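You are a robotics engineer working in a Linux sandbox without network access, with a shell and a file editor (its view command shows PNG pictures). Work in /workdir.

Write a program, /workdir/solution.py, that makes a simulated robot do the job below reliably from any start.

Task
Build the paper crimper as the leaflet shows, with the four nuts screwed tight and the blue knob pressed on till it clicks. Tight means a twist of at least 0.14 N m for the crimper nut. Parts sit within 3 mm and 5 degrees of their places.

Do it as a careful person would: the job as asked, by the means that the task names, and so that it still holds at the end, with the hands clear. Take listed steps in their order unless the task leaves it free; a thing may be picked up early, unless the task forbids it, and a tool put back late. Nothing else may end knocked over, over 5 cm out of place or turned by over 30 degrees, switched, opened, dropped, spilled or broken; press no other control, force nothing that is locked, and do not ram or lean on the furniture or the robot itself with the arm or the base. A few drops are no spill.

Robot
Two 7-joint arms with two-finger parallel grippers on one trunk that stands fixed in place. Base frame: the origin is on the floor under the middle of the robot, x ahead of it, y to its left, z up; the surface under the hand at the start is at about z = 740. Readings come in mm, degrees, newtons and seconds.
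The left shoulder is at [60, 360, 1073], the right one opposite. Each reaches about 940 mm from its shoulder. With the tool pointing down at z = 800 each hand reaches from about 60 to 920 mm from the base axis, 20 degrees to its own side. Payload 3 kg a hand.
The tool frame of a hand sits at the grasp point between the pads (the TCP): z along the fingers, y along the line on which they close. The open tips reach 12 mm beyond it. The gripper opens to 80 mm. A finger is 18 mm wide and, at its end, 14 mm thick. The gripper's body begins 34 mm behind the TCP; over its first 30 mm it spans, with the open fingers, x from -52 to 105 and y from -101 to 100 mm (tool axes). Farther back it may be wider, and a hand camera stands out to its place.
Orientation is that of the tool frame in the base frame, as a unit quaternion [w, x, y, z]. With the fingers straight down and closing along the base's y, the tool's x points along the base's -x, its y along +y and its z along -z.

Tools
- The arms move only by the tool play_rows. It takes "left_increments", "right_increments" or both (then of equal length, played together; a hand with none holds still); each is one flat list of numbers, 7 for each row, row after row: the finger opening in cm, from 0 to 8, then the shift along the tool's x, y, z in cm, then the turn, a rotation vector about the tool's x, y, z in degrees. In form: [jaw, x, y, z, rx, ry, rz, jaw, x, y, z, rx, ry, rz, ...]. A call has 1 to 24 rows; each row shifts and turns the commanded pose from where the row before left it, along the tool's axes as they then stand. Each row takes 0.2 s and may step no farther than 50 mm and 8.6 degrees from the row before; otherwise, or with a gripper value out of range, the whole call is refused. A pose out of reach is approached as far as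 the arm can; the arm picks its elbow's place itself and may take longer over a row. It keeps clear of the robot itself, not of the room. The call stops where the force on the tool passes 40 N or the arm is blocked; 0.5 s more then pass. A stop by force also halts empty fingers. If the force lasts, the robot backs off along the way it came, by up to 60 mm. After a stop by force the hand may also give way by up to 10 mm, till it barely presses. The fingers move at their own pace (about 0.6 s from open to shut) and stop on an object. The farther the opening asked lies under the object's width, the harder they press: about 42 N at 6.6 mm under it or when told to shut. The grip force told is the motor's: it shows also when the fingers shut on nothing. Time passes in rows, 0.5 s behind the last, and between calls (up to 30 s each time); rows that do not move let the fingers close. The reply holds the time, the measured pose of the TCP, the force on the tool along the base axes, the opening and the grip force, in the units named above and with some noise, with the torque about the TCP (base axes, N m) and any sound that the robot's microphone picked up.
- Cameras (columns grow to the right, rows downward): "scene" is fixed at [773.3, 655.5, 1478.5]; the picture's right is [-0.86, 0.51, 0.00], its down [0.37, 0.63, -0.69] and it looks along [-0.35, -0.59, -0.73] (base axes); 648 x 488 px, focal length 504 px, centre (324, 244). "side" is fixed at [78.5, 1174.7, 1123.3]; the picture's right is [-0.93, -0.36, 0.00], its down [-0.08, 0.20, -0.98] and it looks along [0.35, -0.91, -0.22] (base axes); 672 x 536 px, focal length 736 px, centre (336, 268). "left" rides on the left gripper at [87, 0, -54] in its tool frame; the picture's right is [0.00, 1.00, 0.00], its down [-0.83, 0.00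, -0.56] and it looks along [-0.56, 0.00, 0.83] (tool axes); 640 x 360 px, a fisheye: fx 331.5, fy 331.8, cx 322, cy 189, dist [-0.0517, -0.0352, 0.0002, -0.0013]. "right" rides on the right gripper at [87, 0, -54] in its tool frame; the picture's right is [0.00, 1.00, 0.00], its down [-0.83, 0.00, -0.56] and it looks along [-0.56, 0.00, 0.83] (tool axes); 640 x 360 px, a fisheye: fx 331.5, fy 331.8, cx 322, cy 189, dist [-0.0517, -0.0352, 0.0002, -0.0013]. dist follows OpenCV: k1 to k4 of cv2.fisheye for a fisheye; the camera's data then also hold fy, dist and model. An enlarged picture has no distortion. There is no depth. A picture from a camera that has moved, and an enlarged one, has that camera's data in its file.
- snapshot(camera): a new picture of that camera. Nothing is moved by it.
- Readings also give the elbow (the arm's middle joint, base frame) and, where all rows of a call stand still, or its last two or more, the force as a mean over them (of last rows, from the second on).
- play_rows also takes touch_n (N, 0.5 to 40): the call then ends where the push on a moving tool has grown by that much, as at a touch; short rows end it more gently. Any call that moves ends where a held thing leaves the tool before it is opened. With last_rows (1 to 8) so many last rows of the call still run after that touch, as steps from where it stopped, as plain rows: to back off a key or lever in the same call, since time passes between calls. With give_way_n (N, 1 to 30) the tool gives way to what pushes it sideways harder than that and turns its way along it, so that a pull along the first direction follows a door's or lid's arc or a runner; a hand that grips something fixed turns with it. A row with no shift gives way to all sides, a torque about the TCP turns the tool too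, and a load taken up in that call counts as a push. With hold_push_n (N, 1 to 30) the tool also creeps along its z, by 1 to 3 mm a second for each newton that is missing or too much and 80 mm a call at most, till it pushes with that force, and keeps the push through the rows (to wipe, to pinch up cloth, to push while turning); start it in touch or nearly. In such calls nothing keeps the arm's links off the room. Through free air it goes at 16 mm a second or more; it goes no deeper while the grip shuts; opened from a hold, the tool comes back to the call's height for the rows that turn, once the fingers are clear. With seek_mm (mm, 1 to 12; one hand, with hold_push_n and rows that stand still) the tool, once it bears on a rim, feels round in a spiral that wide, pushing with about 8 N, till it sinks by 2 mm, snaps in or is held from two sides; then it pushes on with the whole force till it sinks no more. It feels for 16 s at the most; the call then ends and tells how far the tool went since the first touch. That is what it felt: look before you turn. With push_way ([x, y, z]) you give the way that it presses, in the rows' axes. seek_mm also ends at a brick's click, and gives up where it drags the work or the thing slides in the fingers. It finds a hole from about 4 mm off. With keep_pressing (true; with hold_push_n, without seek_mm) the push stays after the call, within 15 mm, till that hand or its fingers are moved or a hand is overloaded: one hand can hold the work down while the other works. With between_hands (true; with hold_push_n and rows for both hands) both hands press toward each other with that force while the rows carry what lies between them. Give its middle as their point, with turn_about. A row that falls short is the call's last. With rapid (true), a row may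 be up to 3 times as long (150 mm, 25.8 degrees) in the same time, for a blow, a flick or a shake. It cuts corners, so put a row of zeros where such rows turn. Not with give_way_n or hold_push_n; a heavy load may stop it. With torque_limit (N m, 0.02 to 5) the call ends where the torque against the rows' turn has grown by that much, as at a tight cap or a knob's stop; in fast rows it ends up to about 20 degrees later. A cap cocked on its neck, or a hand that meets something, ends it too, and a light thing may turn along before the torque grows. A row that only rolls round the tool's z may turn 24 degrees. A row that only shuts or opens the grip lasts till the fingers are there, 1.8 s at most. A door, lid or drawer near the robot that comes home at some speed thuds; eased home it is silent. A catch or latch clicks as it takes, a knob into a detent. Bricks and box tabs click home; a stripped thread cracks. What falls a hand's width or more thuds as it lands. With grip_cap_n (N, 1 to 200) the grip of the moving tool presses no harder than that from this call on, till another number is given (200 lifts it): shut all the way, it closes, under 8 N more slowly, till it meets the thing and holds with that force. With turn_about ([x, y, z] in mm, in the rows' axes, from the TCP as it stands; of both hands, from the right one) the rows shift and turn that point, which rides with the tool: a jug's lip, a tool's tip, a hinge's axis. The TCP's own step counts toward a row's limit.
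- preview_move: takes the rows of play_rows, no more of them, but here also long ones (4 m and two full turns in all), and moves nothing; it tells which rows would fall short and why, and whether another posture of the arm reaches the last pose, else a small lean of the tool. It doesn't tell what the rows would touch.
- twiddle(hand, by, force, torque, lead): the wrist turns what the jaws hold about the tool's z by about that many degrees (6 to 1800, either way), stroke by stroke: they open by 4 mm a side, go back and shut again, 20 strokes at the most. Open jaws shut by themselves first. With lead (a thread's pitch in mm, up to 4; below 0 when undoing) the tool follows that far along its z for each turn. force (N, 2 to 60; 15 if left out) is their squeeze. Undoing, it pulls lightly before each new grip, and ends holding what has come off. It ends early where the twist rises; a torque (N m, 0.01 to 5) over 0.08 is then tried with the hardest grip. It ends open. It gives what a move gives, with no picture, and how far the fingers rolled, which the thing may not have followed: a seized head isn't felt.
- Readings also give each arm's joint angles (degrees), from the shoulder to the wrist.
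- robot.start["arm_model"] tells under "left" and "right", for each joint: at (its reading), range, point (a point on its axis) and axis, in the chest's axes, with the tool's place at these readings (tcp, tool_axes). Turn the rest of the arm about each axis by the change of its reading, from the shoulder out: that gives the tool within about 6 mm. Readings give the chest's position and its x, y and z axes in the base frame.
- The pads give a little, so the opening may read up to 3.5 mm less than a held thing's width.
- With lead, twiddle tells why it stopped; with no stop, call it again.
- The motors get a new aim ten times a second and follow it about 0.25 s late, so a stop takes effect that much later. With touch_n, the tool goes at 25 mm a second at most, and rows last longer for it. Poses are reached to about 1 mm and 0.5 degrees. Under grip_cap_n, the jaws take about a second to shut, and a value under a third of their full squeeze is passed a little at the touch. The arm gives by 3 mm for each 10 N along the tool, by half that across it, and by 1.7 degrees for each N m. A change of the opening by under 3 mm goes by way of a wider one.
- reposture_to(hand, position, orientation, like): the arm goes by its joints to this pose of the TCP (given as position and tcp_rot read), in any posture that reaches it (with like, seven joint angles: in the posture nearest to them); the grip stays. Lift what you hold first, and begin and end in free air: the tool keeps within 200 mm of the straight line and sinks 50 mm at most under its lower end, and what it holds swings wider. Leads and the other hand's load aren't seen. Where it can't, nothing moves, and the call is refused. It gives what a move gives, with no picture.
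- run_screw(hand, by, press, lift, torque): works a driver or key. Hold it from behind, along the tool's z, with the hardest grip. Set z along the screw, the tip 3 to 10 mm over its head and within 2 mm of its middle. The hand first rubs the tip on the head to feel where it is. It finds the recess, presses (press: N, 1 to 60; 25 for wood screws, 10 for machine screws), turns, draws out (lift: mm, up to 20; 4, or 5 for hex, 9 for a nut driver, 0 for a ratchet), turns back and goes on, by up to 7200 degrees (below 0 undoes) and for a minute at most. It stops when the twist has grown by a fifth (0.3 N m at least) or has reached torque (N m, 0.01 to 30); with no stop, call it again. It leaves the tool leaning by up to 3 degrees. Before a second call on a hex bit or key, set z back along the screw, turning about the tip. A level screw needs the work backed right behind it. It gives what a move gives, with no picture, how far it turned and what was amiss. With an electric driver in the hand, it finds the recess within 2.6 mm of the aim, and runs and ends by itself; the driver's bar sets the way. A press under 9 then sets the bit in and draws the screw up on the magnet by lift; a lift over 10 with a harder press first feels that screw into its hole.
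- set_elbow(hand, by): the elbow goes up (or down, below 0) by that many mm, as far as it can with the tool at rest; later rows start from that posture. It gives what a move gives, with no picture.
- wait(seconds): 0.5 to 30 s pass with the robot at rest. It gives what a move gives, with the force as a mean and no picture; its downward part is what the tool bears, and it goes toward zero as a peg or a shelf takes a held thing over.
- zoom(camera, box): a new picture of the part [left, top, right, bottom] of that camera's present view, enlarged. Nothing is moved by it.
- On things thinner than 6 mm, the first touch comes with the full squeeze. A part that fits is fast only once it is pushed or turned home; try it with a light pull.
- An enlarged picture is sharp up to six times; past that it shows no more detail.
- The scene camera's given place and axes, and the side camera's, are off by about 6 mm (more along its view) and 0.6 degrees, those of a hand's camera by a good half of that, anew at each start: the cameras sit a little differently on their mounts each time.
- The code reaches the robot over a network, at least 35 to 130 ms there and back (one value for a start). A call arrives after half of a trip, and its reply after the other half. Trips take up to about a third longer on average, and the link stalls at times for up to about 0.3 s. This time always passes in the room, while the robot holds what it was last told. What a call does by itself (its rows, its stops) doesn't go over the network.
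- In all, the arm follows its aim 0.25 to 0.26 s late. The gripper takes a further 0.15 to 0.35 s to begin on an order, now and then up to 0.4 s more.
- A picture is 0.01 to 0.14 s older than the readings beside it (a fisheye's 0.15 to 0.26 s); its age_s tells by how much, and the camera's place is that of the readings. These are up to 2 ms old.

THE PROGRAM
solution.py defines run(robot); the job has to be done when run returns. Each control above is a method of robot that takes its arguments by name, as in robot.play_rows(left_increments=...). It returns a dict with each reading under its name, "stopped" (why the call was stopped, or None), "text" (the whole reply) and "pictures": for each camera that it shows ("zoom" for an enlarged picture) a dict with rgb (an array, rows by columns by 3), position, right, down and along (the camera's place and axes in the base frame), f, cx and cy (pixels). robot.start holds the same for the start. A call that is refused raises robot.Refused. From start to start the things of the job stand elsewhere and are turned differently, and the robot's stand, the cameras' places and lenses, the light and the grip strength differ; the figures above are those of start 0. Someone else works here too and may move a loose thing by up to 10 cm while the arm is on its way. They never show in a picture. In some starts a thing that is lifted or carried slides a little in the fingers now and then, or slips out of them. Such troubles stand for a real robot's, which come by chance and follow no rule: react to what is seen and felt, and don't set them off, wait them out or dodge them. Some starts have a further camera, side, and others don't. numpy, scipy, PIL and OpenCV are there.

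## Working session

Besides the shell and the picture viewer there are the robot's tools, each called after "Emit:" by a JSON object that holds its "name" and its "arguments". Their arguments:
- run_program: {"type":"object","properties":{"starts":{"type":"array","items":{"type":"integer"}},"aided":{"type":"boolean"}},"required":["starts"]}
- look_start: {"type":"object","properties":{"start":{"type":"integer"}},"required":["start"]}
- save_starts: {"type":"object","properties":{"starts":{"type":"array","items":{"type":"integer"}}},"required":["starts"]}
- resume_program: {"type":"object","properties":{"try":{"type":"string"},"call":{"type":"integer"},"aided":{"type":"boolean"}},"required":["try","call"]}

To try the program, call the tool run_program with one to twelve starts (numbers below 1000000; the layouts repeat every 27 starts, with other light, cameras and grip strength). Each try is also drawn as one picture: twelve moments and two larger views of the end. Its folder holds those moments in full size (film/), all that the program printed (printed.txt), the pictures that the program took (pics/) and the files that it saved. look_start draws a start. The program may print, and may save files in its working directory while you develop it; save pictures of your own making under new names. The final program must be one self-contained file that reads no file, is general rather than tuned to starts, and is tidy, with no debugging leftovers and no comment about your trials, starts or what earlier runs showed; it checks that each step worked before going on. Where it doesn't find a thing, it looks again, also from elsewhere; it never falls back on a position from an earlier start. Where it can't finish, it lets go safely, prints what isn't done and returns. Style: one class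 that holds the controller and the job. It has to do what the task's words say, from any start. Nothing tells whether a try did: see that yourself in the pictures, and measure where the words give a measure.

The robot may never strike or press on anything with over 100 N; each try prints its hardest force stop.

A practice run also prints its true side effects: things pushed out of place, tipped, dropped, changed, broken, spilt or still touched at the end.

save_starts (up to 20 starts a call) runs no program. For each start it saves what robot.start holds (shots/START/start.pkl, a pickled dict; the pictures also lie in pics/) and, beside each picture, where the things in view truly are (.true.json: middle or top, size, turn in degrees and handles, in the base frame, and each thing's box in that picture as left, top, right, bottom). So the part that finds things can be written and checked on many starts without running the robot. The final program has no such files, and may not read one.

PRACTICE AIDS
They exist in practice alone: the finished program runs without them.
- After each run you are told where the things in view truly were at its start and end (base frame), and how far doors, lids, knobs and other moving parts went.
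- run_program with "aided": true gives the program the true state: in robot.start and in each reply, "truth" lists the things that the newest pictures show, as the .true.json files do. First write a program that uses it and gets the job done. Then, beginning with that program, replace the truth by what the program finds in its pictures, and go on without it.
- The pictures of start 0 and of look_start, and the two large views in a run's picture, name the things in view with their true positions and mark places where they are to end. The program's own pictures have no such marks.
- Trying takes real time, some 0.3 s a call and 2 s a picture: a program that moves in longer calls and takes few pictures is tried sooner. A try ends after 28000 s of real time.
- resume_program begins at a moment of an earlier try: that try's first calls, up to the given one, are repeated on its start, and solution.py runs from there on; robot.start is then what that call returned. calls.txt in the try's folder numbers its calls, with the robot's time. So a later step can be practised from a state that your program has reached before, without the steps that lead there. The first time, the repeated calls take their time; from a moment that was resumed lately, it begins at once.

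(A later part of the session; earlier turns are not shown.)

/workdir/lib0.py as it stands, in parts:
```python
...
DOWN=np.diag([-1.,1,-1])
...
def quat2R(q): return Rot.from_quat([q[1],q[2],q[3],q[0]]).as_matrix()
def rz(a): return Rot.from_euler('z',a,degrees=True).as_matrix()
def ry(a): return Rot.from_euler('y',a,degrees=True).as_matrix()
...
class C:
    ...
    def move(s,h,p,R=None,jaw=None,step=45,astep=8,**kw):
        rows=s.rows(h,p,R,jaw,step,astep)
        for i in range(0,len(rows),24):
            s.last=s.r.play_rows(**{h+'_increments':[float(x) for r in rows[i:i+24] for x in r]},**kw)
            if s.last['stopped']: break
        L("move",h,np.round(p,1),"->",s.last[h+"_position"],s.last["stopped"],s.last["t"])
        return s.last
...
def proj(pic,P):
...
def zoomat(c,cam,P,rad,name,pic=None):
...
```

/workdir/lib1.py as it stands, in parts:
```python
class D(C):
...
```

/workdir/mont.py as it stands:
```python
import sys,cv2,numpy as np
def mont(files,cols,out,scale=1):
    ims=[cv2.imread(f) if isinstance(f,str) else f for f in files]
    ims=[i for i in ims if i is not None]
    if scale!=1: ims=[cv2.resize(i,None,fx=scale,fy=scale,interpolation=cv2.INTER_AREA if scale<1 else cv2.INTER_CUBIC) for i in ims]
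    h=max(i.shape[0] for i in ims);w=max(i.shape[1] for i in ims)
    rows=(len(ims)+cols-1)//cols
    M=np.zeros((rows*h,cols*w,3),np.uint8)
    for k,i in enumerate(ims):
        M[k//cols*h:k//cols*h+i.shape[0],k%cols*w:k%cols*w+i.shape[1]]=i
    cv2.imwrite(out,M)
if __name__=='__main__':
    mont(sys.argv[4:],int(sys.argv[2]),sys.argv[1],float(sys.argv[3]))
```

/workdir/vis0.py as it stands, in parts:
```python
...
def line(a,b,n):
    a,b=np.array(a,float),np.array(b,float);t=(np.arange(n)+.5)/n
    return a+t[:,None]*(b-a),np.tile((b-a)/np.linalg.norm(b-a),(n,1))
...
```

```bash
cd /workdir; D=$(ls -d runs/* | tail -1); sed -n '/NUT/,$p' $D/log.txt | tail -n +14 | grep -v "^move" | cut -c1-420;  python3 mont.py v/a.png 4 0.6 $D/{a,c,e,f,k0,k1,k2,k3}.png; tail -1 $D/calls.txt
```

```text
    play_rows 181.9 [473.2, 32.9, 867.9] [0.0, -0.707, 0.707, -0.001] F [-0.2, -0.6, 0.7] M [0.02, -0.01, 0.01] gap 0.0 22.1 
    play_rows 184.2 [473.3, 32.7, 859.2] [0.0, -0.707, 0.707, 0.0] F [0.5, -0.2, -0.3] M [0.04, 0.01, 0.01] gap 0.0 21.8 ["stopped in row 8 (left hand): the force on the tool changed by as much as was asked; the commanded pose now lies on the row's line, as far along as the tool got"]
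TRUTH nut [([500.0, 80.0, 756.0], -100.0, 0), ([736.0, 233.0, 747.0], 1.0, 0), ([628.0, -17.0, 756.0], 95.0, 0), ([343.0, 27.0, 756.0], -137.0, 0)]
    play_rows 186.0 [473.4, 32.6, 859.2] [0.0, -0.707, 0.707, -0.001] F [-1.0, 1.4, 4.2] M [0.03, 0.06, -0.02] gap 0.0 21.9 
    play_rows 187.6 [473.2, 33.1, 859.2] [-0.002, -0.256, 0.967, 0.0] F [-1.6, -0.6, 3.2] M [-0.04, -0.02, 0.02] gap 0.0 21.7 
    play_rows 188.9 [473.6, 32.9, 859.2] [-0.001, 0.263, 0.965, 0.0] F [-1.5, 1.7, 7.8] M [-0.03, 0.03, -0.02] gap 0.0 22.0 
    play_rows 190.3 [473.5, 32.7, 859.2] [-0.001, 0.711, 0.703, 0.003] F [-0.8, 1.3, 4.8] M [-0.02, -0.01, -0.01] gap 0.0 21.6 
    play_rows 191.7 [473.2, 32.8, 859.2] [-0.001, 0.967, 0.256, 0.003] F [-1.6, -0.5, 4.5] M [0.02, 0.01, 0.02] gap 0.0 21.8 
TRUTH nut [([500.0, 80.0, 756.0], -100.0, 0), ([736.0, 233.0, 747.0], 1.0, 0), ([628.0, -17.0, 756.0], 95.0, 0), ([343.0, 27.0, 756.0], -137.0, 0)]
    play_rows 193.7 [473.5, 32.9, 858.1] [-0.001, 0.966, 0.258, 0.003] F [0.2, -0.2, 0.0] M [0.0, -0.01, -0.01] gap 29.9 0.1 
TRUTH nut [([500.0, 80.0, 756.0], -100.0, 0), ([736.0, 233.0, 747.0], 1.0, 0), ([628.0, -17.0, 756.0], 95.0, 0), ([343.0, 27.0, 756.0], -137.0, 0)]
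    play_rows 197.0 [473.8, 33.2, 858.2] [0.0, 0.423, 0.906, -0.001] F [0.4, 0.2, 0.6] M [0.0, 0.03, -0.01] gap 29.9 0.0 
    twiddle 200.2 [472.8, 32.1, 859.2] [-0.001, 0.424, 0.906, -0.002] F [-0.7, -1.0, 0.7] M [0.0, -0.04, 0.0] gap 0.0 15.9 ['fingers rolled: 0.0', 'strokes: 0', 'stopped: the jaws are shut, and hold nothing']
TRUTH nut [([500.0, 80.0, 756.0], -100.0, 0), ([736.0, 233.0, 747.0], 1.0, 0), ([628.0, -17.0, 756.0], 95.0, 0), ([343.0, 27.0, 756.0], -137.0, 0)]
    twiddle 202.5 [472.8, 32.1, 859.2] [-0.001, 0.424, 0.906, -0.002] F [-0.1, 0.3, 0.2] M [0.0, -0.01, -0.01] gap 0.0 16.2 ['fingers rolled: 0.0', 'strokes: 0', 'stopped: the jaws are shut, and hold nothing']
TRUTH nut [([500.0, 80.0, 756.0], -100.0, 0), ([736.0, 233.0, 747.0], 1.0, 0), ([628.0, -17.0, 756.0], 95.0, 0), ([343.0, 27.0, 756.0], -137.0, 0)]
    play_rows 203.7 [472.8, 32.0, 919.7] [0.0, 0.424, 0.906, -0.002] F [0.8, 0.1, -0.3] M [0.0, 0.01, 0.01] gap 29.9 0.1 
    play_rows 205.9 [448.2, 351.1, 1000.5] [0.0, -0.001, 1.0, 0.003] F [-0.2, -0.1, 0.3] M [-0.01, -0.03, 0.03] gap 29.9 0.2 
KNOB
    play_rows 208.1 [370.7, -70.5, 863.3] [0.212, -0.001, 0.977, -0.001] F [0.1, -0.1, -0.2] M [0.05, -0.01, -0.01] gap 60.1 0.0 
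    play_rows 211.6 [400.3, -70.7, 799.4] [0.214, -0.001, 0.977, -0.001] F [0.5, 0.1, -0.1] M [0.01, -0.02, 0.02] gap 60.1 0.0 
    play_rows 212.9 [411.3, -69.6, 774.2] [0.214, -0.001, 0.977, -0.001] F [-0.6, 0.4, -0.5] M [0.04, 0.01, 0.0] gap 60.1 0.1 
    play_rows 214.7 [411.3, -69.6, 774.3] [0.214, -0.001, 0.977, -0.001] F [-0.1, 0.8, 0.3] M [-0.01, -0.02, -0.01] gap 40.1 27.5 
    play_rows 216.3 [402.9, -71.2, 904.3] [0.214, -0.001, 0.977, -0.001] F [-0.5, -0.5, -1.0] M [0.0, 0.03, 0.0] gap 40.1 28.3 
    play_rows 220.0 [498.0, -228.1, 881.5] [-0.383, 0.597, 0.596, 0.377] F [0.8, 0.4, 0.1] M [0.0, 0.03, 0.0] gap 40.1 28.2 
    play_rows 222.0 [496.3, -173.2, 788.3] [-0.381, 0.597, 0.597, 0.376] F [0.9, -0.5, 0.7] M [0.05, 0.0, 0.01] gap 40.1 27.8 
    play_rows 223.8 [495.7, -157.0, 788.5] [-0.382, 0.597, 0.598, 0.376] F [0.2, 0.3, -0.4] M [-0.02, 0.02, -0.01] gap 40.1 28.2 
TRUTH knob [([496.0, -147.0, 785.0], 0.0, 90)]
    play_rows 225.5 [496.1, -153.4, 788.4] [-0.382, 0.596, 0.597, 0.377] F [-0.5, -0.1, -0.7] M [0.04, 0.03, -0.01] gap 40.1 27.9 ["stopped in row 5 (right hand): the force on the tool changed by as much as was asked; the commanded pose now lies on the row's line, as far along as the tool got"]
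TRUTH knob [([496.0, -144.0, 784.0], 0.0, 90)]
    play_rows 226.9 [496.3, -153.4, 788.3] [-0.381, 0.597, 0.597, 0.377] F [0.0, -3.2, -0.1] M [-0.02, 0.01, 0.0] gap 40.1 28.2 
    play_rows 228.0 [496.6, -153.4, 788.3] [-0.381, 0.597, 0.597, 0.377] F [-0.8, -5.7, 0.5] M [0.02, 0.0, 0.01] gap 40.1 27.8 
    play_rows 229.2 [496.6, -153.3, 788.3] [-0.381, 0.597, 0.597, 0.377] F [0.0, -8.3, -0.1] M [0.02, 0.0, 0.01] gap 40.1 28.0 
    play_rows 230.4 [497.1, -152.1, 788.4] [-0.38, 0.598, 0.597, 0.377] F [-0.5, -9.4, 0.9] M [0.03, -0.04, 0.02] gap 40.1 28.0 
    play_rows 231.6 [496.8, -151.9, 788.3] [-0.38, 0.599, 0.596, 0.377] F [0.4, -10.6, -0.1] M [0.0, -0.03, -0.02] gap 40.1 27.7 
    play_rows 232.7 [496.5, -149.9, 788.1] [-0.38, 0.599, 0.596, 0.377] F [0.8, -10.4, -0.1] M [0.04, -0.02, -0.01] gap 40.1 27.9 
    play_rows 233.9 [496.9, -148.7, 788.1] [-0.381, 0.598, 0.596, 0.377] F [0.5, -11.2, 0.7] M [0.0, -0.01, 0.01] gap 40.1 27.5 
    play_rows 235.1 [496.5, -147.1, 788.0] [-0.38, 0.599, 0.595, 0.377] F [1.4, -10.9, -0.1] M [0.06, -0.01, -0.06] gap 40.1 27.7 
    play_rows 236.2 [496.8, -145.6, 787.8] [-0.38, 0.599, 0.595, 0.377] F [0.5, -10.4, 0.6] M [0.08, 0.01, -0.01] gap 40.1 27.9 
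    play_rows 237.4 [496.5, -143.8, 787.8] [-0.38, 0.599, 0.595, 0.377] F [0.5, -11.6, 1.4] M [0.04, -0.01, 0.03] gap 40.2 29.0 
    play_rows 238.6 [496.3, -142.1, 787.5] [-0.38, 0.599, 0.595, 0.377] F [0.6, -10.2, 0.5] M [0.04, 0.01, -0.06] gap 40.2 27.6 
    play_rows 239.8 [496.8, -140.9, 787.8] [-0.38, 0.599, 0.596, 0.377] F [0.2, -9.8, -0.9] M [0.01, -0.01, -0.04] gap 40.2 28.2 
    play_rows 240.9 [497.0, -140.1, 787.5] [-0.38, 0.599, 0.596, 0.377] F [-0.2, -10.3, 0.2] M [0.0, -0.01, -0.03] gap 40.2 27.8 
    play_rows 242.1 [497.2, -138.3, 787.5] [-0.38, 0.599, 0.596, 0.377] F [-0.9, -10.4, 0.0] M [0.05, -0.01, -0.03] gap 40.2 28.3 
TRUTH knob [([497.0, -129.0, 784.0], 0.0, 91)]
TRUTH base [([498.0, -15.0, 798.0], -90.0, 0)]
    play_rows 244.7 [497.1, -138.5, 787.4] [-0.38, 0.599, 0.596, 0.377] F [0.3, -0.5, 0.2] M [-0.02, -0.04, -0.07] gap 60.1 0.0 
    play_rows 245.6 [495.7, -186.8, 813.1] [-0.384, 0.597, 0.597, 0.374] F [0.0, -0.2, -0.7] M [0.03, 0.03, 0.02] gap 60.1 0.1 
TRUTH knob [([499.0, -121.0, 768.0], -4.0, 70)]
147 245.7 s snapshot
```

View /workdir/v/a.png

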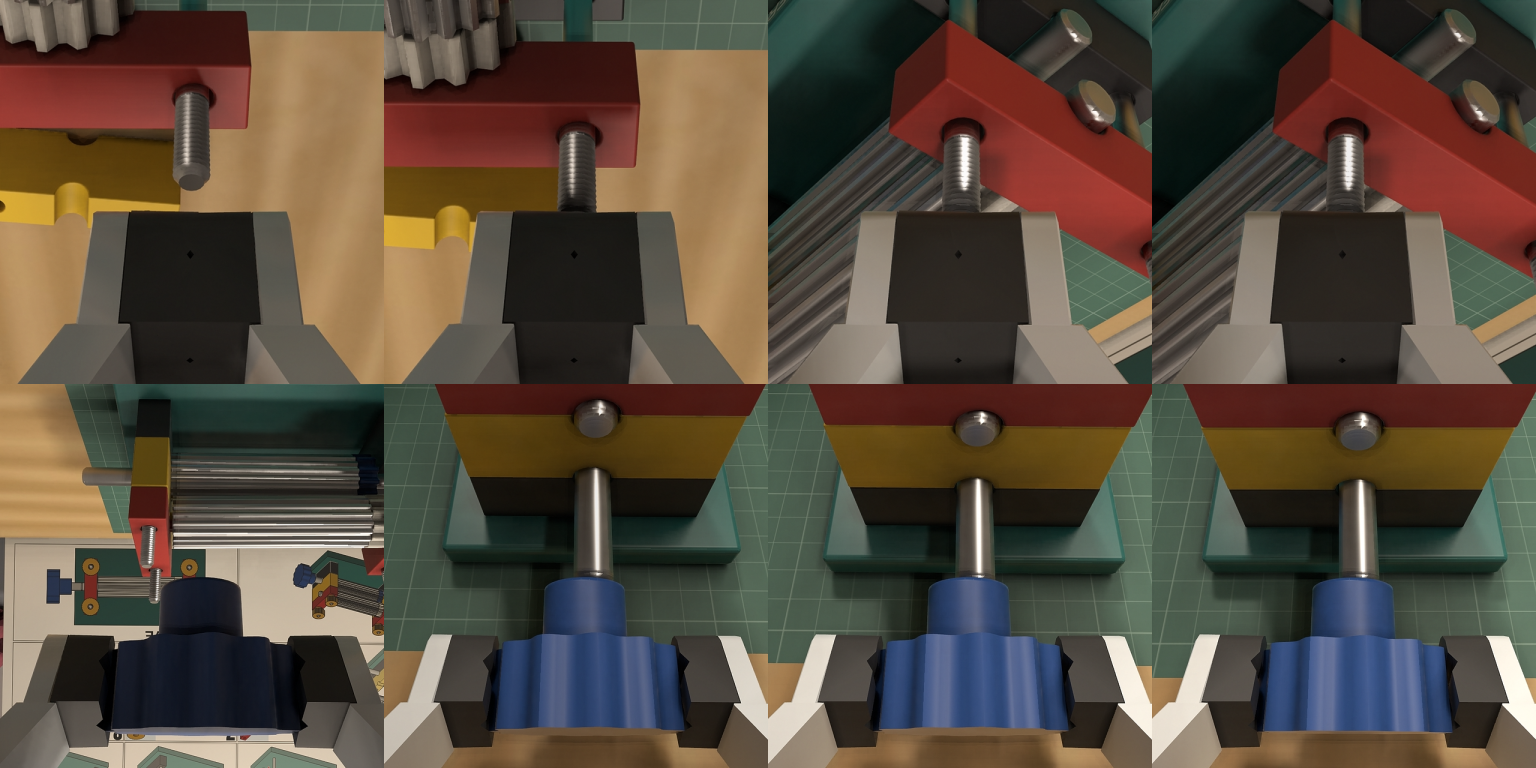

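```bash
cd /workdir; sed -n '/NUT/,$p' runs/009_start2/log.txt | sed -n 5,9p | cut -c1-200; cat lib0.py lib1.py > solution.py; cat >> solution.py <<'E'
def run(robot):
    c=D(robot)
    # right camera looks level along +y at the left hand
    R=rz(-90)@ry(124.24)@DOWN
    c.move('left',[500,300,1000],DOWN,jaw=40)
    c.move('right',[500,-200,1100],rz(-90)@ry(60)@DOWN)
    c.move('right',[500,-120,1090],R,hold=3)
    for k,(yaw,tilt) in enumerate([(0,0),(90,0),(-90,0),(180,0)]):
        for a in np.linspace(0,1,3)[1:]:
            pass
        if yaw==-90: c.move('left',[500,300,1000],DOWN)
        if yaw==180: c.move('left',[500,300,1000],rz(-135)@DOWN)
        r=c.move('left',[500,300,1000],rz(yaw)@DOWN,hold=3)
        p=robot.snapshot(camera='left')['pictures']['left']
        pickle.dump((r['left_position'],r['left_tcp_rot']),open(f'p{k}.pkl','wb'))
        zoomat(c,'right',[500,300,1090],150,f'g{k}')
        zoomat(c,'right',[500,300,1020],50,f'h{k}')
E
```

```text
    play_rows 170.6 [500.1, 81.3, 790.6] [0.003, 0.707, 0.707, -0.001] F [0.1, 0.8, 0.0] M [-0.01, 0.0, 0.04] gap 39.6 0.0 
move left [500.  80. 764.] 
    play_rows 172.0 [502.2, 78.4, 779.0] [0.027, 0.71, 0.703, -0.014] F [-7.4, 2.6, 33.2] M [-1.68, -0.03, -0.25] gap 39.6 0.1 
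move left [500.  80. 764.] 
    play_rows 173.8 [502.4, 78.3, 778.8] [0.027, 0.711, 0.703, -0.014] F [-8.0, 1.6, 33.1] M [-1.76, -0.07, -0.18] gap 0.0 21.8 
```

Emit:
{"name": "run_program", "arguments": {"starts": [2], "aided": true}}

```text
start 2: the program ran to its end; ended at 25 s after 29 calls; force stops 0; side effects: none; picture: runs/010_start2/film.png
truly, at the start (base frame, mm): lower bearing middle [586.0, 166.0, 761.0], turned -118.0 degrees; lower bearing middle [440.0, 434.0, 752.0], turned 101.0 degrees; drive roller middle [388.0, -278.0, 768.0], turned -177.0 degrees; middle bearing middle [538.0, 439.0, 753.0], turned -118.0 degrees; middle bearing middle [607.0, 373.0, 753.0], turned -83.0 degrees; top roller middle [458.0, -265.0, 768.0], turned -179.0 degrees; bearing cap middle [370.0, 218.0, 757.0], turned 139.0 degrees; bearing cap middle [450.0, 177.0, 757.0], turned 167.0 degrees; crimper nut middle [500.0, 80.0, 756.0], turned -100.0 degrees; crimper nut middle [736.0, 233.0, 747.0], turned 1.0 degrees; crimper nut middle [628.0, -17.0, 756.0], turned 95.0 degrees; crimper nut middle [343.0, 27.0, 756.0], turned -137.0 degrees; winding knob middle [415.0, -72.0, 764.0], turned 85.0 degrees; crimper base middle [498.0, -30.0, 798.0], turned -90.0 degrees; paper crimper leaflet middle [758.0, -30.0, 873.0], turned -90.0 degrees; paper crimper board middle [498.0, -30.0, 755.0], turned -90.0 degrees
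truly, at the end (base frame, mm): lower bearing middle [586.0, 166.0, 761.0], turned -118.0 degrees; lower bearing middle [440.0, 434.0, 752.0], turned 101.0 degrees; drive roller middle [388.0, -278.0, 768.0], turned -177.0 degrees; middle bearing middle [538.0, 439.0, 753.0], turned -118.0 degrees; middle bearing middle [607.0, 373.0, 753.0], turned -83.0 degrees; top roller middle [458.0, -265.0, 768.0], turned -179.0 degrees; bearing cap middle [370.0, 218.0, 757.0], turned 139.0 degrees; bearing cap middle [450.0, 177.0, 757.0], turned 167.0 degrees; crimper nut middle [500.0, 80.0, 756.0], turned -100.0 degrees; crimper nut middle [736.0, 233.0, 747.0], turned 1.0 degrees; crimper nut middle [628.0, -17.0, 756.0], turned 95.0 degrees; crimper nut middle [343.0, 27.0, 756.0], turned -137.0 degrees; winding knob middle [415.0, -72.0, 764.0], turned 85.0 degrees; crimper base middle [498.0, -30.0, 798.0], turned -90.0 degrees; paper crimper board middle [498.0, -30.0, 755.0], turned -90.0 degrees; paper crimper leaflet middle [758.0, -30.0, 873.0], turned -90.0 degrees
```

```bash
cd /workdir; D=$(ls -d runs/* | tail -1); head -12 $D/log.txt | cut -c1-250; cat > grid.py <<E
import pickle,cv2,numpy as np
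from lib0 import *
from mont import mont
ims=[]
for n,k in (('g',0),('g',1),('g',2),('g',3),('h',0),('h',1)):
    pic=pickle.load(open(f'$D/{n}{k}.pkl','rb'));p,q=pickle.load(open(f'$D/p{k}.pkl','rb'));R=quat2R(q)
    im=pic['rgb'][:,:,::-1].copy();ax=0 if k in(0,3) else 1
    st=20 if n=='g' else 10
    for a in range(-120,121,st):
        P=np.zeros((2,3));P[:,ax]=a;P[:,2]=[20,-240];u=proj(pic,P@R.T+p).astype(int);cv2.line(im,tuple(map(int,u[0])),tuple(map(int,u[1])),(0,255,0) if a else (0,0,255),1)
    for z in range(20,-241,-st):
        P=np.zeros((2,3));P[:,ax]=[-120,120];P[:,2]=z;u=proj(pic,P@R.T+p).astype(int);cv2.line(im,tuple(map(int,u[0])),tuple(map(int,u[1])),(0,255,0) if z else (0,0,255),1)
    im=cv2.addWeighted(im,.35,pic['rgb'][:,:,::-1].copy(),.9,0)
    ims.append(im)
mont(ims,3,'v/a.png')
E
python3 grid.py
```

```text
move left [ 500.  300. 1000.] 
    play_rows 1.2 [500.2, 299.8, 1000.5] [0.0, 0.0, 1.0, 0.001] F [-0.6, 0.2, -0.2] M [0.01, -0.01, -0.03] gap 40.1 0.1 
move right [ 500. -200. 1100.] 
    play_rows 4.6 [499.7, -199.9, 1100.5] [-0.354, 0.612, 0.613, 0.354] F [0.6, 0.5, -0.1] M [-0.01, 0.0, 0.05] gap 80.0 0.1 
move right [ 500. -120. 1090.] 
    play_rows 7.5 [499.9, -120.0, 1089.4] [-0.624, 0.331, 0.331, 0.626] F [-0.6, 0.8, -0.3] M [0.04, 0.01, 0.02] gap 80.0 0.1 
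move left [ 500.  300. 1000.] 
    play_rows 8.9 [500.0, 300.2, 1000.3] [0.0, 0.0, 1.0, 0.0] F [-0.4, -0.4, -0.5] M [0.02, 0.0, 0.01] gap 40.1 0.0 
move left [ 500.  300. 1000.] 
    play_rows 12.9 [499.9, 300.3, 999.9] [0.0, -0.706, 0.708, 0.001] F [-0.2, 0.0, 0.0] M [-0.01, 0.02, -0.03] gap 40.1 0.1 
move left [ 500.  300. 1000.] 
    play_rows 16.4 [500.1, 299.7, 1000.3] [0.0, 0.002, 1.0, 0.0] F [0.2, 1.0, 1.2] M [0.04, 0.0, -0.02] gap 40.1 0.0 
```

View /workdir/v/a.png

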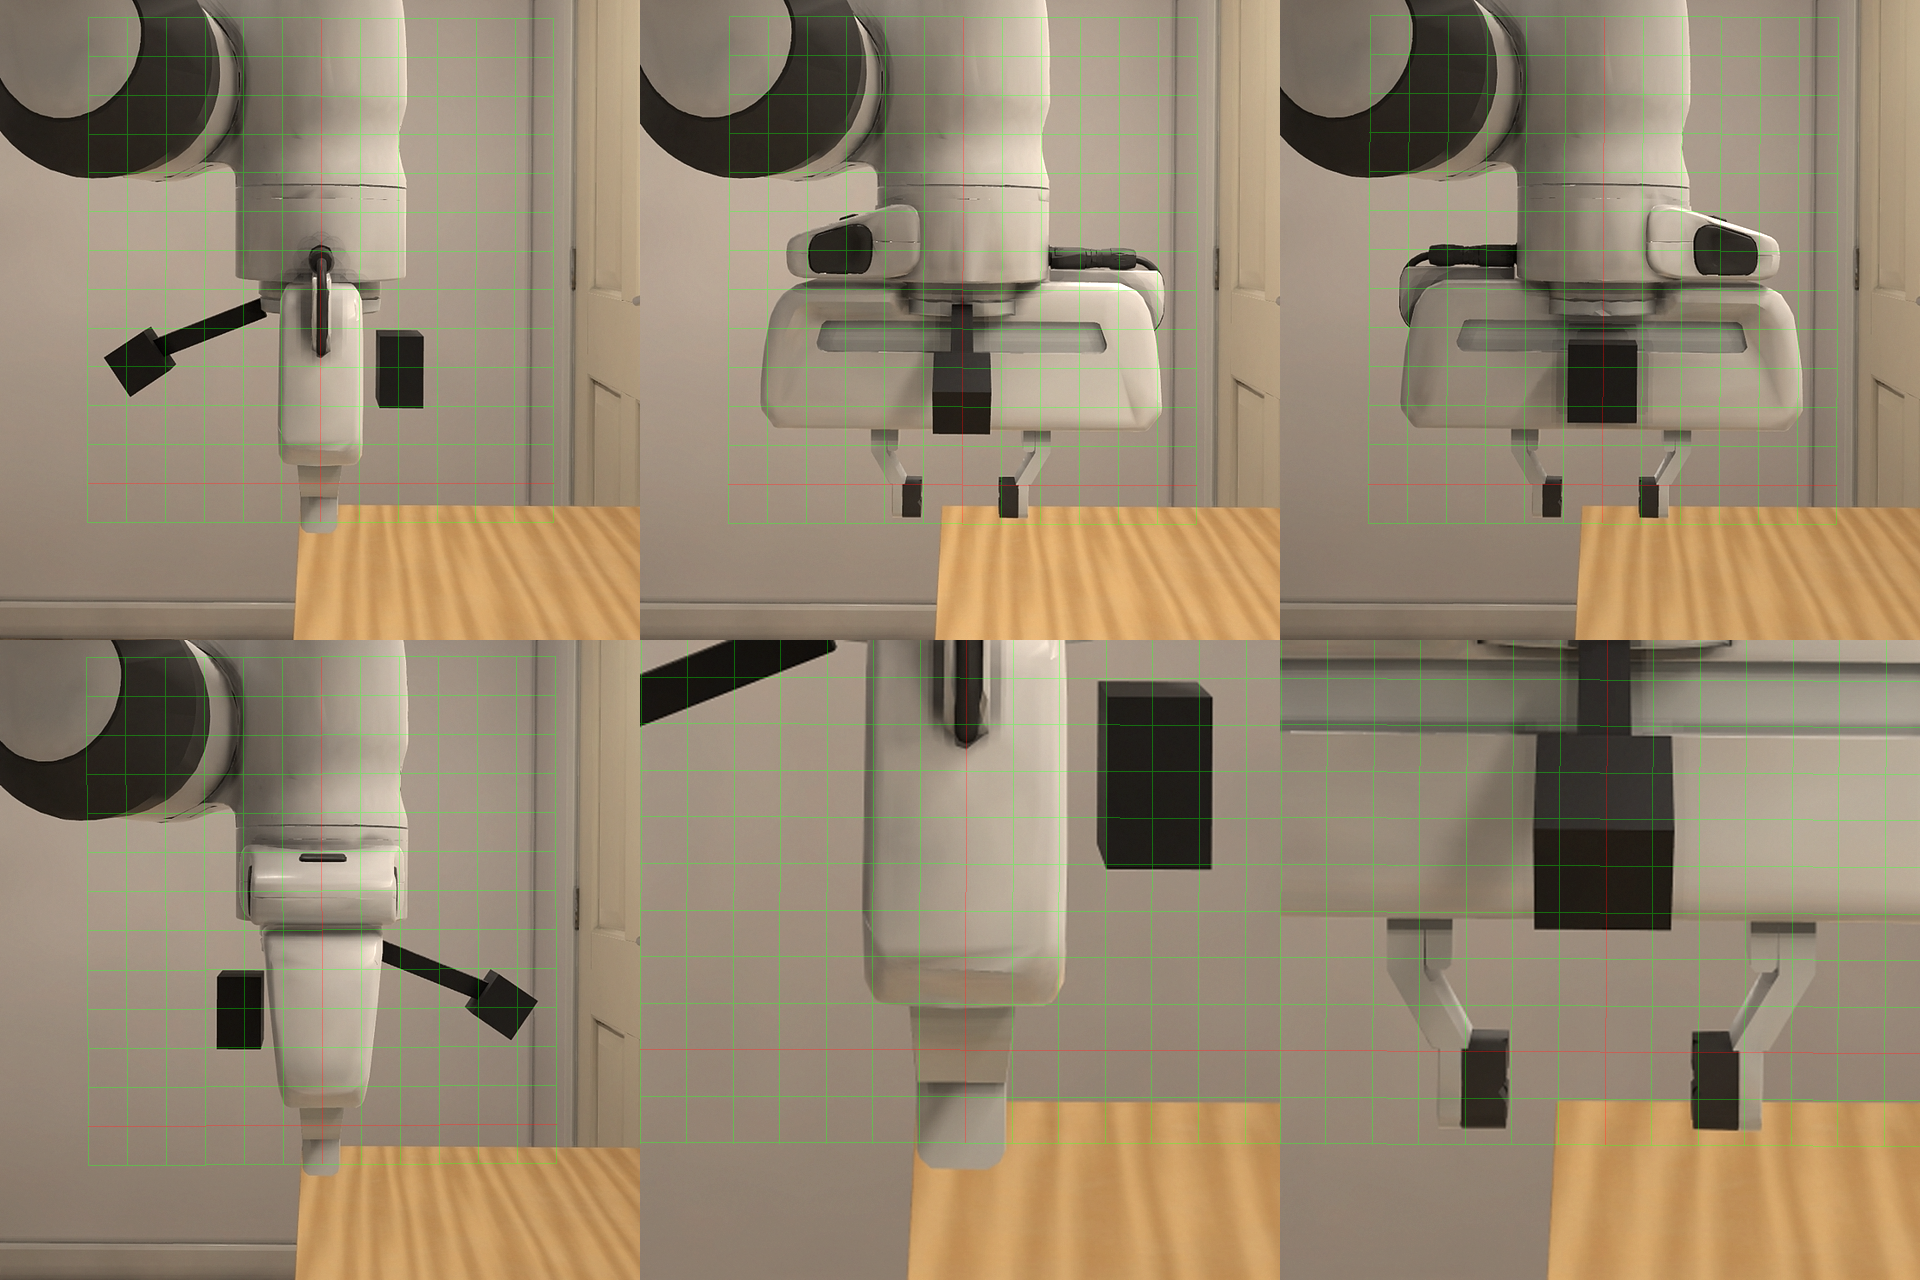

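```bash
mkdir -p /workdir/src; cd /workdir/src; cat > 10_head.py <<'E'
"""Builds the paper crimper shown on the leaflet.

The hand cameras are calibrated on the four posts. Every part is then found by its colour, measured
by fitting its edges, picked with a grasp that clears everything known, measured again in the
fingers and set in its place under a force guard. A part that lies wrongly or out of reach is first
stood upright on a free spot. Lengths are in mm and angles in degrees; a pose is a 4 x 4 matrix.
"""
from itertools import product
from types import SimpleNamespace

import cv2
import numpy as np
from numpy.linalg import inv, norm
from scipy.optimize import least_squares
from scipy.spatial.transform import Rotation

HANDS = ("left", "right")
OTHER = {"left": "right", "right": "left"}
SIDE = {"left": 1, "right": -1}

TABLE_Z = 740.0
BOARD_THICKNESS = 9.0

# The crimper's frame lies on the board under the middle of the base: x away from its front, y to the left.
PLATE_TOP = 14.0
POST_TOP = 98.0
POST_X, POST_Y = 25.0, 62.0
POSTS = [(x, y) for y in (POST_Y, -POST_Y) for x in (POST_X, -POST_X)]

# A bearing's frame has x along its length and z up; round parts have z along their axis.
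LOWER, MIDDLE, CAP = "lower bearing", "middle bearing", "bearing cap"
DRIVE, TOP, NUT, KNOB = "drive roller", "top roller", "nut", "knob"
BEARINGS, ROLLERS = (LOWER, MIDDLE, CAP), (DRIVE, TOP)
HALF = {LOWER: (35, 8, 12), MIDDLE: (35, 8, 13.5), CAP: (35, 8, 8), NUT: (11, 11, 7.5),
        KNOB: (20.5, 20.5, 15.5), DRIVE: (13, 13, 52), TOP: (13, 13, 52)}
NOTCHED_FACES = {LOWER: (1,), MIDDLE: (1, -1), CAP: (-1,)}
SHAFT_ENDS = {DRIVE: (-100, 74), TOP: (-74, 74)}


class Setback(Exception):
    """A step did not work out; the job may try it again."""


E
cat > 20_geom.py <<'E'
# ---------------------------------------------------------------- poses and boxes

def pose(rotation=None, position=(0, 0, 0)):
    matrix = np.eye(4)
    if rotation is not None:
        matrix[:3, :3] = rotation
    matrix[:3, 3] = position
    return matrix


def shift(x=0.0, y=0.0, z=0.0):
    return pose(None, (x, y, z))


def turn(x=0.0, y=0.0, z=0.0):
    """The pose that turns by this rotation vector."""
    return pose(cv2.Rodrigues(np.radians([float(x), float(y), float(z)]))[0])


def rotation_vector(matrix):
    return Rotation.from_matrix(matrix[:3, :3]).as_rotvec(degrees=True)


def apply(matrix, points):
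    return np.asarray(points, float) @ matrix[:3, :3].T + matrix[:3, 3]


def unit(vector):
    return vector / np.maximum(norm(vector, axis=-1, keepdims=True), 1e-9)


def lean_of(axis):
    """The angle between a direction and straight up."""
    return np.degrees(np.arccos(np.clip(axis[2], -1, 1)))


def heading(matrix):
    return np.degrees(np.arctan2(matrix[1, 0], matrix[0, 0]))


DOWN = pose(np.diag([-1.0, 1.0, -1.0]))
MOUNT = pose(np.array([[0, -0.8270, -0.5622], [1, 0, 0], [0, -0.5622, 0.8270]]), (87, 0, -54.3))


def tool_pose(position, twist=0.0, swing=(0, 0, 0)):
    """A tool that points down, is twisted about the vertical and then swung aside."""
    return shift(*position) @ turn(*swing) @ turn(z=twist) @ DOWN


def tool_coordinates(tool):
    """Position, twist and swing of a tool pose as one vector."""
    swing = unit(np.cross([0, 0, -1], tool[:3, 2])) * lean_of(-tool[:3, 2])
    return np.r_[tool[:3, 3], heading(turn(*-swing) @ tool @ DOWN), swing]


def box(frame, low, high):
    """A box as a 4 x 4 array: its pose, with the half sizes in the last row."""
    low, high = np.array(low, float), np.array(high, float)
    result = frame @ shift(*(low + high) / 2)
    result[3, :3] = np.abs(high - low) / 2
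    return result


def moved(frame, boxes):
    result = np.array(boxes)
    result[:, :3] = frame[:3, :3] @ result[:, :3]
    result[:, :3, 3] += frame[:3, 3]
    return result


def corners(boxes):
    signs = np.array(list(product((-1, 1), repeat=3)))
    return np.array([(signs * b[3, :3]) @ b[:3, :3].T + b[:3, 3] for b in boxes])


def clearance(first, second):
    """The least gap between two sets of boxes, by separating axes; below 0 where they overlap."""
    first, second = np.asarray(first), np.asarray(second)
    if not len(first) or not len(second):
        return np.inf
    spans = [np.einsum("nij,nj->ni", np.abs(b[:, :3, :3]), b[:, 3, :3]) for b in (first, second)]
    apart = first[:, None, :3, 3] - second[None, :, :3, 3]
    rough = (np.abs(apart) - spans[0][:, None] - spans[1][None]).max(2)
    i, j = np.nonzero(rough < 25)
    if not len(i):
        return rough.min()
    a, b = first[i, :3, :3].transpose(0, 2, 1), second[j, :3, :3].transpose(0, 2, 1)
    axes = unit(np.concatenate([a, b, np.cross(a[:, :, None], b[:, None]).reshape(-1, 9, 3)], 1))
    gaps = np.abs(axes @ apart[i, j, :, None])[..., 0]
    for frames, halves in ((a, first[i, 3, :3]), (b, second[j, 3, :3])):
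        gaps -= (np.abs(axes @ frames.transpose(0, 2, 1)) * halves[:, None]).sum(2)
    gaps[norm(axes, axis=2) < 0.5] = -np.inf
    return min(gaps.max(1).min(), 25)


HAND_BODY = [box(np.eye(4), (-21, -102, -60), (21, 102, -34)),
             box(np.eye(4), (-31, -104, -125), (31, 102, -60)),
             box(np.eye(4), (-53, -17, -85), (-28, 17, -44)),
             box(MOUNT, (-13, -14, -28), (13, 14, 0)),
             box(np.eye(4), (30, -6, -100), (80, 6, -68)),
             box(np.eye(4), (-44, -92, -150), (44, 92, -108)),
             box(np.eye(4), (-46, -46, -270), (46, 46, -108))]


def finger_boxes(gap):
    return [box(np.eye(4), (-width, side * gap / 2, back), (width, side * (gap / 2 + thickness), front))
            for side in (1, -1) for width, thickness, back, front in
            ((9, 15, -9, 12), (10, 20, -14, -5), (10.5, 25, -34, -14))]


def part_boxes(kind):
    half = np.array(HALF[kind], float)
    boxes = [box(np.eye(4), -half, half)]
    if kind in ROLLERS:
        boxes.append(box(np.eye(4), (-5, -5, SHAFT_ENDS[kind][0]), (5, 5, SHAFT_ENDS[kind][1])))
    return boxes


def lowest_point(kind, frame):
    """The height of the lowest point of a part in this pose."""
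    up, half = frame[2, :3], HALF[kind]
    if kind in BEARINGS:
        return frame[2, 3] - np.abs(up) @ half
    return frame[2, 3] + min(z * up[2] - radius * norm(up[:2]) for radius, z in ROUND_OUTLINE[kind])


ROUND_OUTLINE = {NUT: [(7, -7.5), (10.5, -2.5), (10.5, 7.5)], KNOB: [(10, -15.5), (20, -0.5), (20, 15.5)],
                 DRIVE: [(13, -52), (13, 52)], TOP: [(13, -52), (13, 52)]}


# ---------------------------------------------------------------- the arms

def arm_model(start, hand):
    model, chest = start["arm_model"][hand], np.array(start["chest position"])
    return SimpleNamespace(at=np.array(model["at"]), limits=np.array(model["range"]),
                           points=np.array(model["point"]) + chest, axes=np.array(model["axis"]),
                           tool=pose(np.array(model["tool_axes"]).T, np.array(model["tcp"]) + chest))


def forward(arm, joints):
    """The tool's pose, and a point and the direction of each joint's axis."""
    turns = Rotation.from_rotvec(arm.axes * (joints - arm.at)[:, None], degrees=True).as_matrix()
    rotation, offset, points, axes = np.eye(3), np.zeros(3), [], []
    for point, axis, own in zip(arm.points, arm.axes, turns):
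        points.append(rotation @ point + offset)
        axes.append(rotation @ axis)
        rotation = rotation @ own
        offset = points[-1] - rotation @ point
    return pose(rotation, offset) @ arm.tool, np.array(points), np.array(axes)


def follow(arm, joints, tool):
    """The joints that take the tool to a pose close by, or None where that comes too near their stops."""
    low, high = (arm.limits + np.outer([8, 8, 8, 7, 8, 8, 10], [1, -1])).T
    low[3] = 50
    low, high = np.minimum(low, joints), np.maximum(high, joints)
    for _ in range(8):
        now, points, axes = forward(arm, joints)
        error = np.r_[(tool - now)[:3, 3] / 300, cv2.Rodrigues(tool[:3, :3] @ now[:3, :3].T)[0].ravel()]
        if norm(error) < 0.01:
            return joints
        jacobian = np.vstack([np.cross(axes, now[:3, 3] - points).T / 300, axes.T])
        step = jacobian.T @ np.linalg.solve(jacobian @ jacobian.T + 1e-3 * np.eye(6), error)
        joints = np.clip(joints + np.degrees(step), low, high)
    return None


def wrist_boxes(arm, joints):
    _, points, axes = forward(arm, joints)
    frame = pose(np.stack([axes[4], axes[5], np.cross(axes[4], axes[5])], 1), points[4])
    return [box(frame, (-110, -70, -50), (50, 70, 50)), box(frame, (-50, -70, -50), (110, 70, 50))]


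def tool_line(start, end, winding=0, step=40.0, step_angle=8.0):
    """Poses from one tool pose to another; the twist makes so many whole turns besides the shortest way."""
    a, b = tool_coordinates(start), tool_coordinates(end)
    b[3] = a[3] + (b[3] - a[3] + 180) % 360 - 180 + 360 * winding
    change = b - a
    count = int(max(1, np.ceil(norm(change[:3]) / step), np.ceil((abs(change[3]) + norm(change[4:])) / step_angle)))
    return [tool_pose(c[:3], c[3], c[4:]) for c in a + np.outer(np.arange(1, count + 1) / count, change)]


E
cd ..; python3 - <<'E'
import pickle,numpy as np,time
exec(open('src/10_head.py').read()+open('src/20_geom.py').read())
np.set_printoptions(precision=1,suppress=True,linewidth=170)
d=pickle.load(open('shots/2/start.pkl','rb'))
for h in HANDS:
    a=arm_model(d,h);T0=a.tool;s=SIDE[h]
    t=time.time()
    for p in ((400,480*s,1030),(300,500*s,1050),(523,-78*s,958),(623,-242*s,850),(623,-200*s,850),(673,-92*s,900),(760,309*s,760),(250,200*s,760),(250,200*s,900),(280,0,760),(250,400*s,760)):
        q=a.at
        for T in tool_line(T0,tool_pose(p)):
            q=follow(a,q,T)
            if q is None: break
        print(h,p,q)
    print(time.time()-t, forward(a,a.at)[2][4], wrist_boxes(a,a.at)[0][:3,3])
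for s in (5,):
    p=pickle.load(open(f'shots/{s}/start.pkl','rb'))['pictures']['scene']
    for uv in ((0,75),(185,420),(50,488)):
        r=p['along']+p['right']*(uv[0]-p['cx'])/p['f']+p['down']*(uv[1]-p['cy'])/p['f']
        print([p['position']+r*(z-p['position'][2])/r[2] for z in (1200,1400,1600)])
print(MOUNT[:3,:3].T@MOUNT[:3,:3], corners([HAND_BODY[3]])[0])
E
```

```text
left (400, 480, 1030) [-11.  -31.2  -8.2 155.4  -5.   55.6 -15.2]
left (300, 500, 1050) [-16.9 -52.6 -12.5 164.9 -10.6  67.3 -20.5]
left (523, -78, 958) [ 20.7  24.   25.1 105.8 -12.6  52.9  51.7]
left (623, -242, 850) None
left (623, -200, 850) None
left (673, -92, 900) [ 26.3  51.2  15.6  67.4 -13.6  63.1  42.5]
left (760, 309, 760) [ 1.9 51.7  2.7 87.7 -3.3 40.6  6.1]
left (250, 200, 760) None
left (250, 200, 900) None
left (280, 0, 760) [ 34.8  24.   16.6 147.3 -35.2  11.6  84.7]
left (250, 400, 760) None
0.12801527976989746 [-0.8 -0.   0.5] [ 422.5  378.8 1244. ]
right (400, -480, 1030) [  3.8 -33.6 -23.  155.2 -14.9  57.1  -7.4]
right (300, -500, 1050) [ -2.8 -56.9 -26.  164.3 -22.8  71.3  -9.9]
right (523, 78, 958) [ 36.9  22.1   7.2 105.9  -3.4  52.2  45.6]
right (623, 242, 850) None
right (623, 200, 850) None
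right (673, 92, 900) [33.7 50.1  4.1 67.7 -3.6 62.3 38. ]
right (760, -309, 760) [ 5.8 51.8 -1.9 87.5  2.3 40.7  2.8]
right (250, -200, 760) None
right (250, -200, 900) None
right (280, 0, 760) [ 50.6  22.    5.2 149.5 -12.1   8.8  67.4]
right (250, -400, 760) None
0.11151409149169922 [ 0.7  0.5 -0.6] [ 465.8  -72.5 1230.8]
[array([ 786.4, -228.4, 1200. ]), array([ 789.4,   21.1, 1400. ]), array([ 792.4,  270.5, 1600. ])]
[array([ 797.6,  381.6, 1200. ]), array([ 797.4,  457.3, 1400. ]), array([ 797.2,  532.9, 1600. ])]
[array([ 942.7,  368.4, 1200. ]), array([ 901.2,  447.8, 1400. ]), array([ 859.6,  527.2, 1600. ])]
[[ 1.  0.  0.]
 [ 0.  1. -0.]
 [ 0. -0.  1.]] [[114.3 -13.  -69.6]
 [ 98.6 -13.  -46.4]
 [ 91.2 -13.  -85.3]
 [ 75.4 -13.  -62.2]
 [114.3  13.  -69.6]
 [ 98.6  13.  -46.4]
 [ 91.2  13.  -85.3]
 [ 75.4  13.  -62.2]]
```

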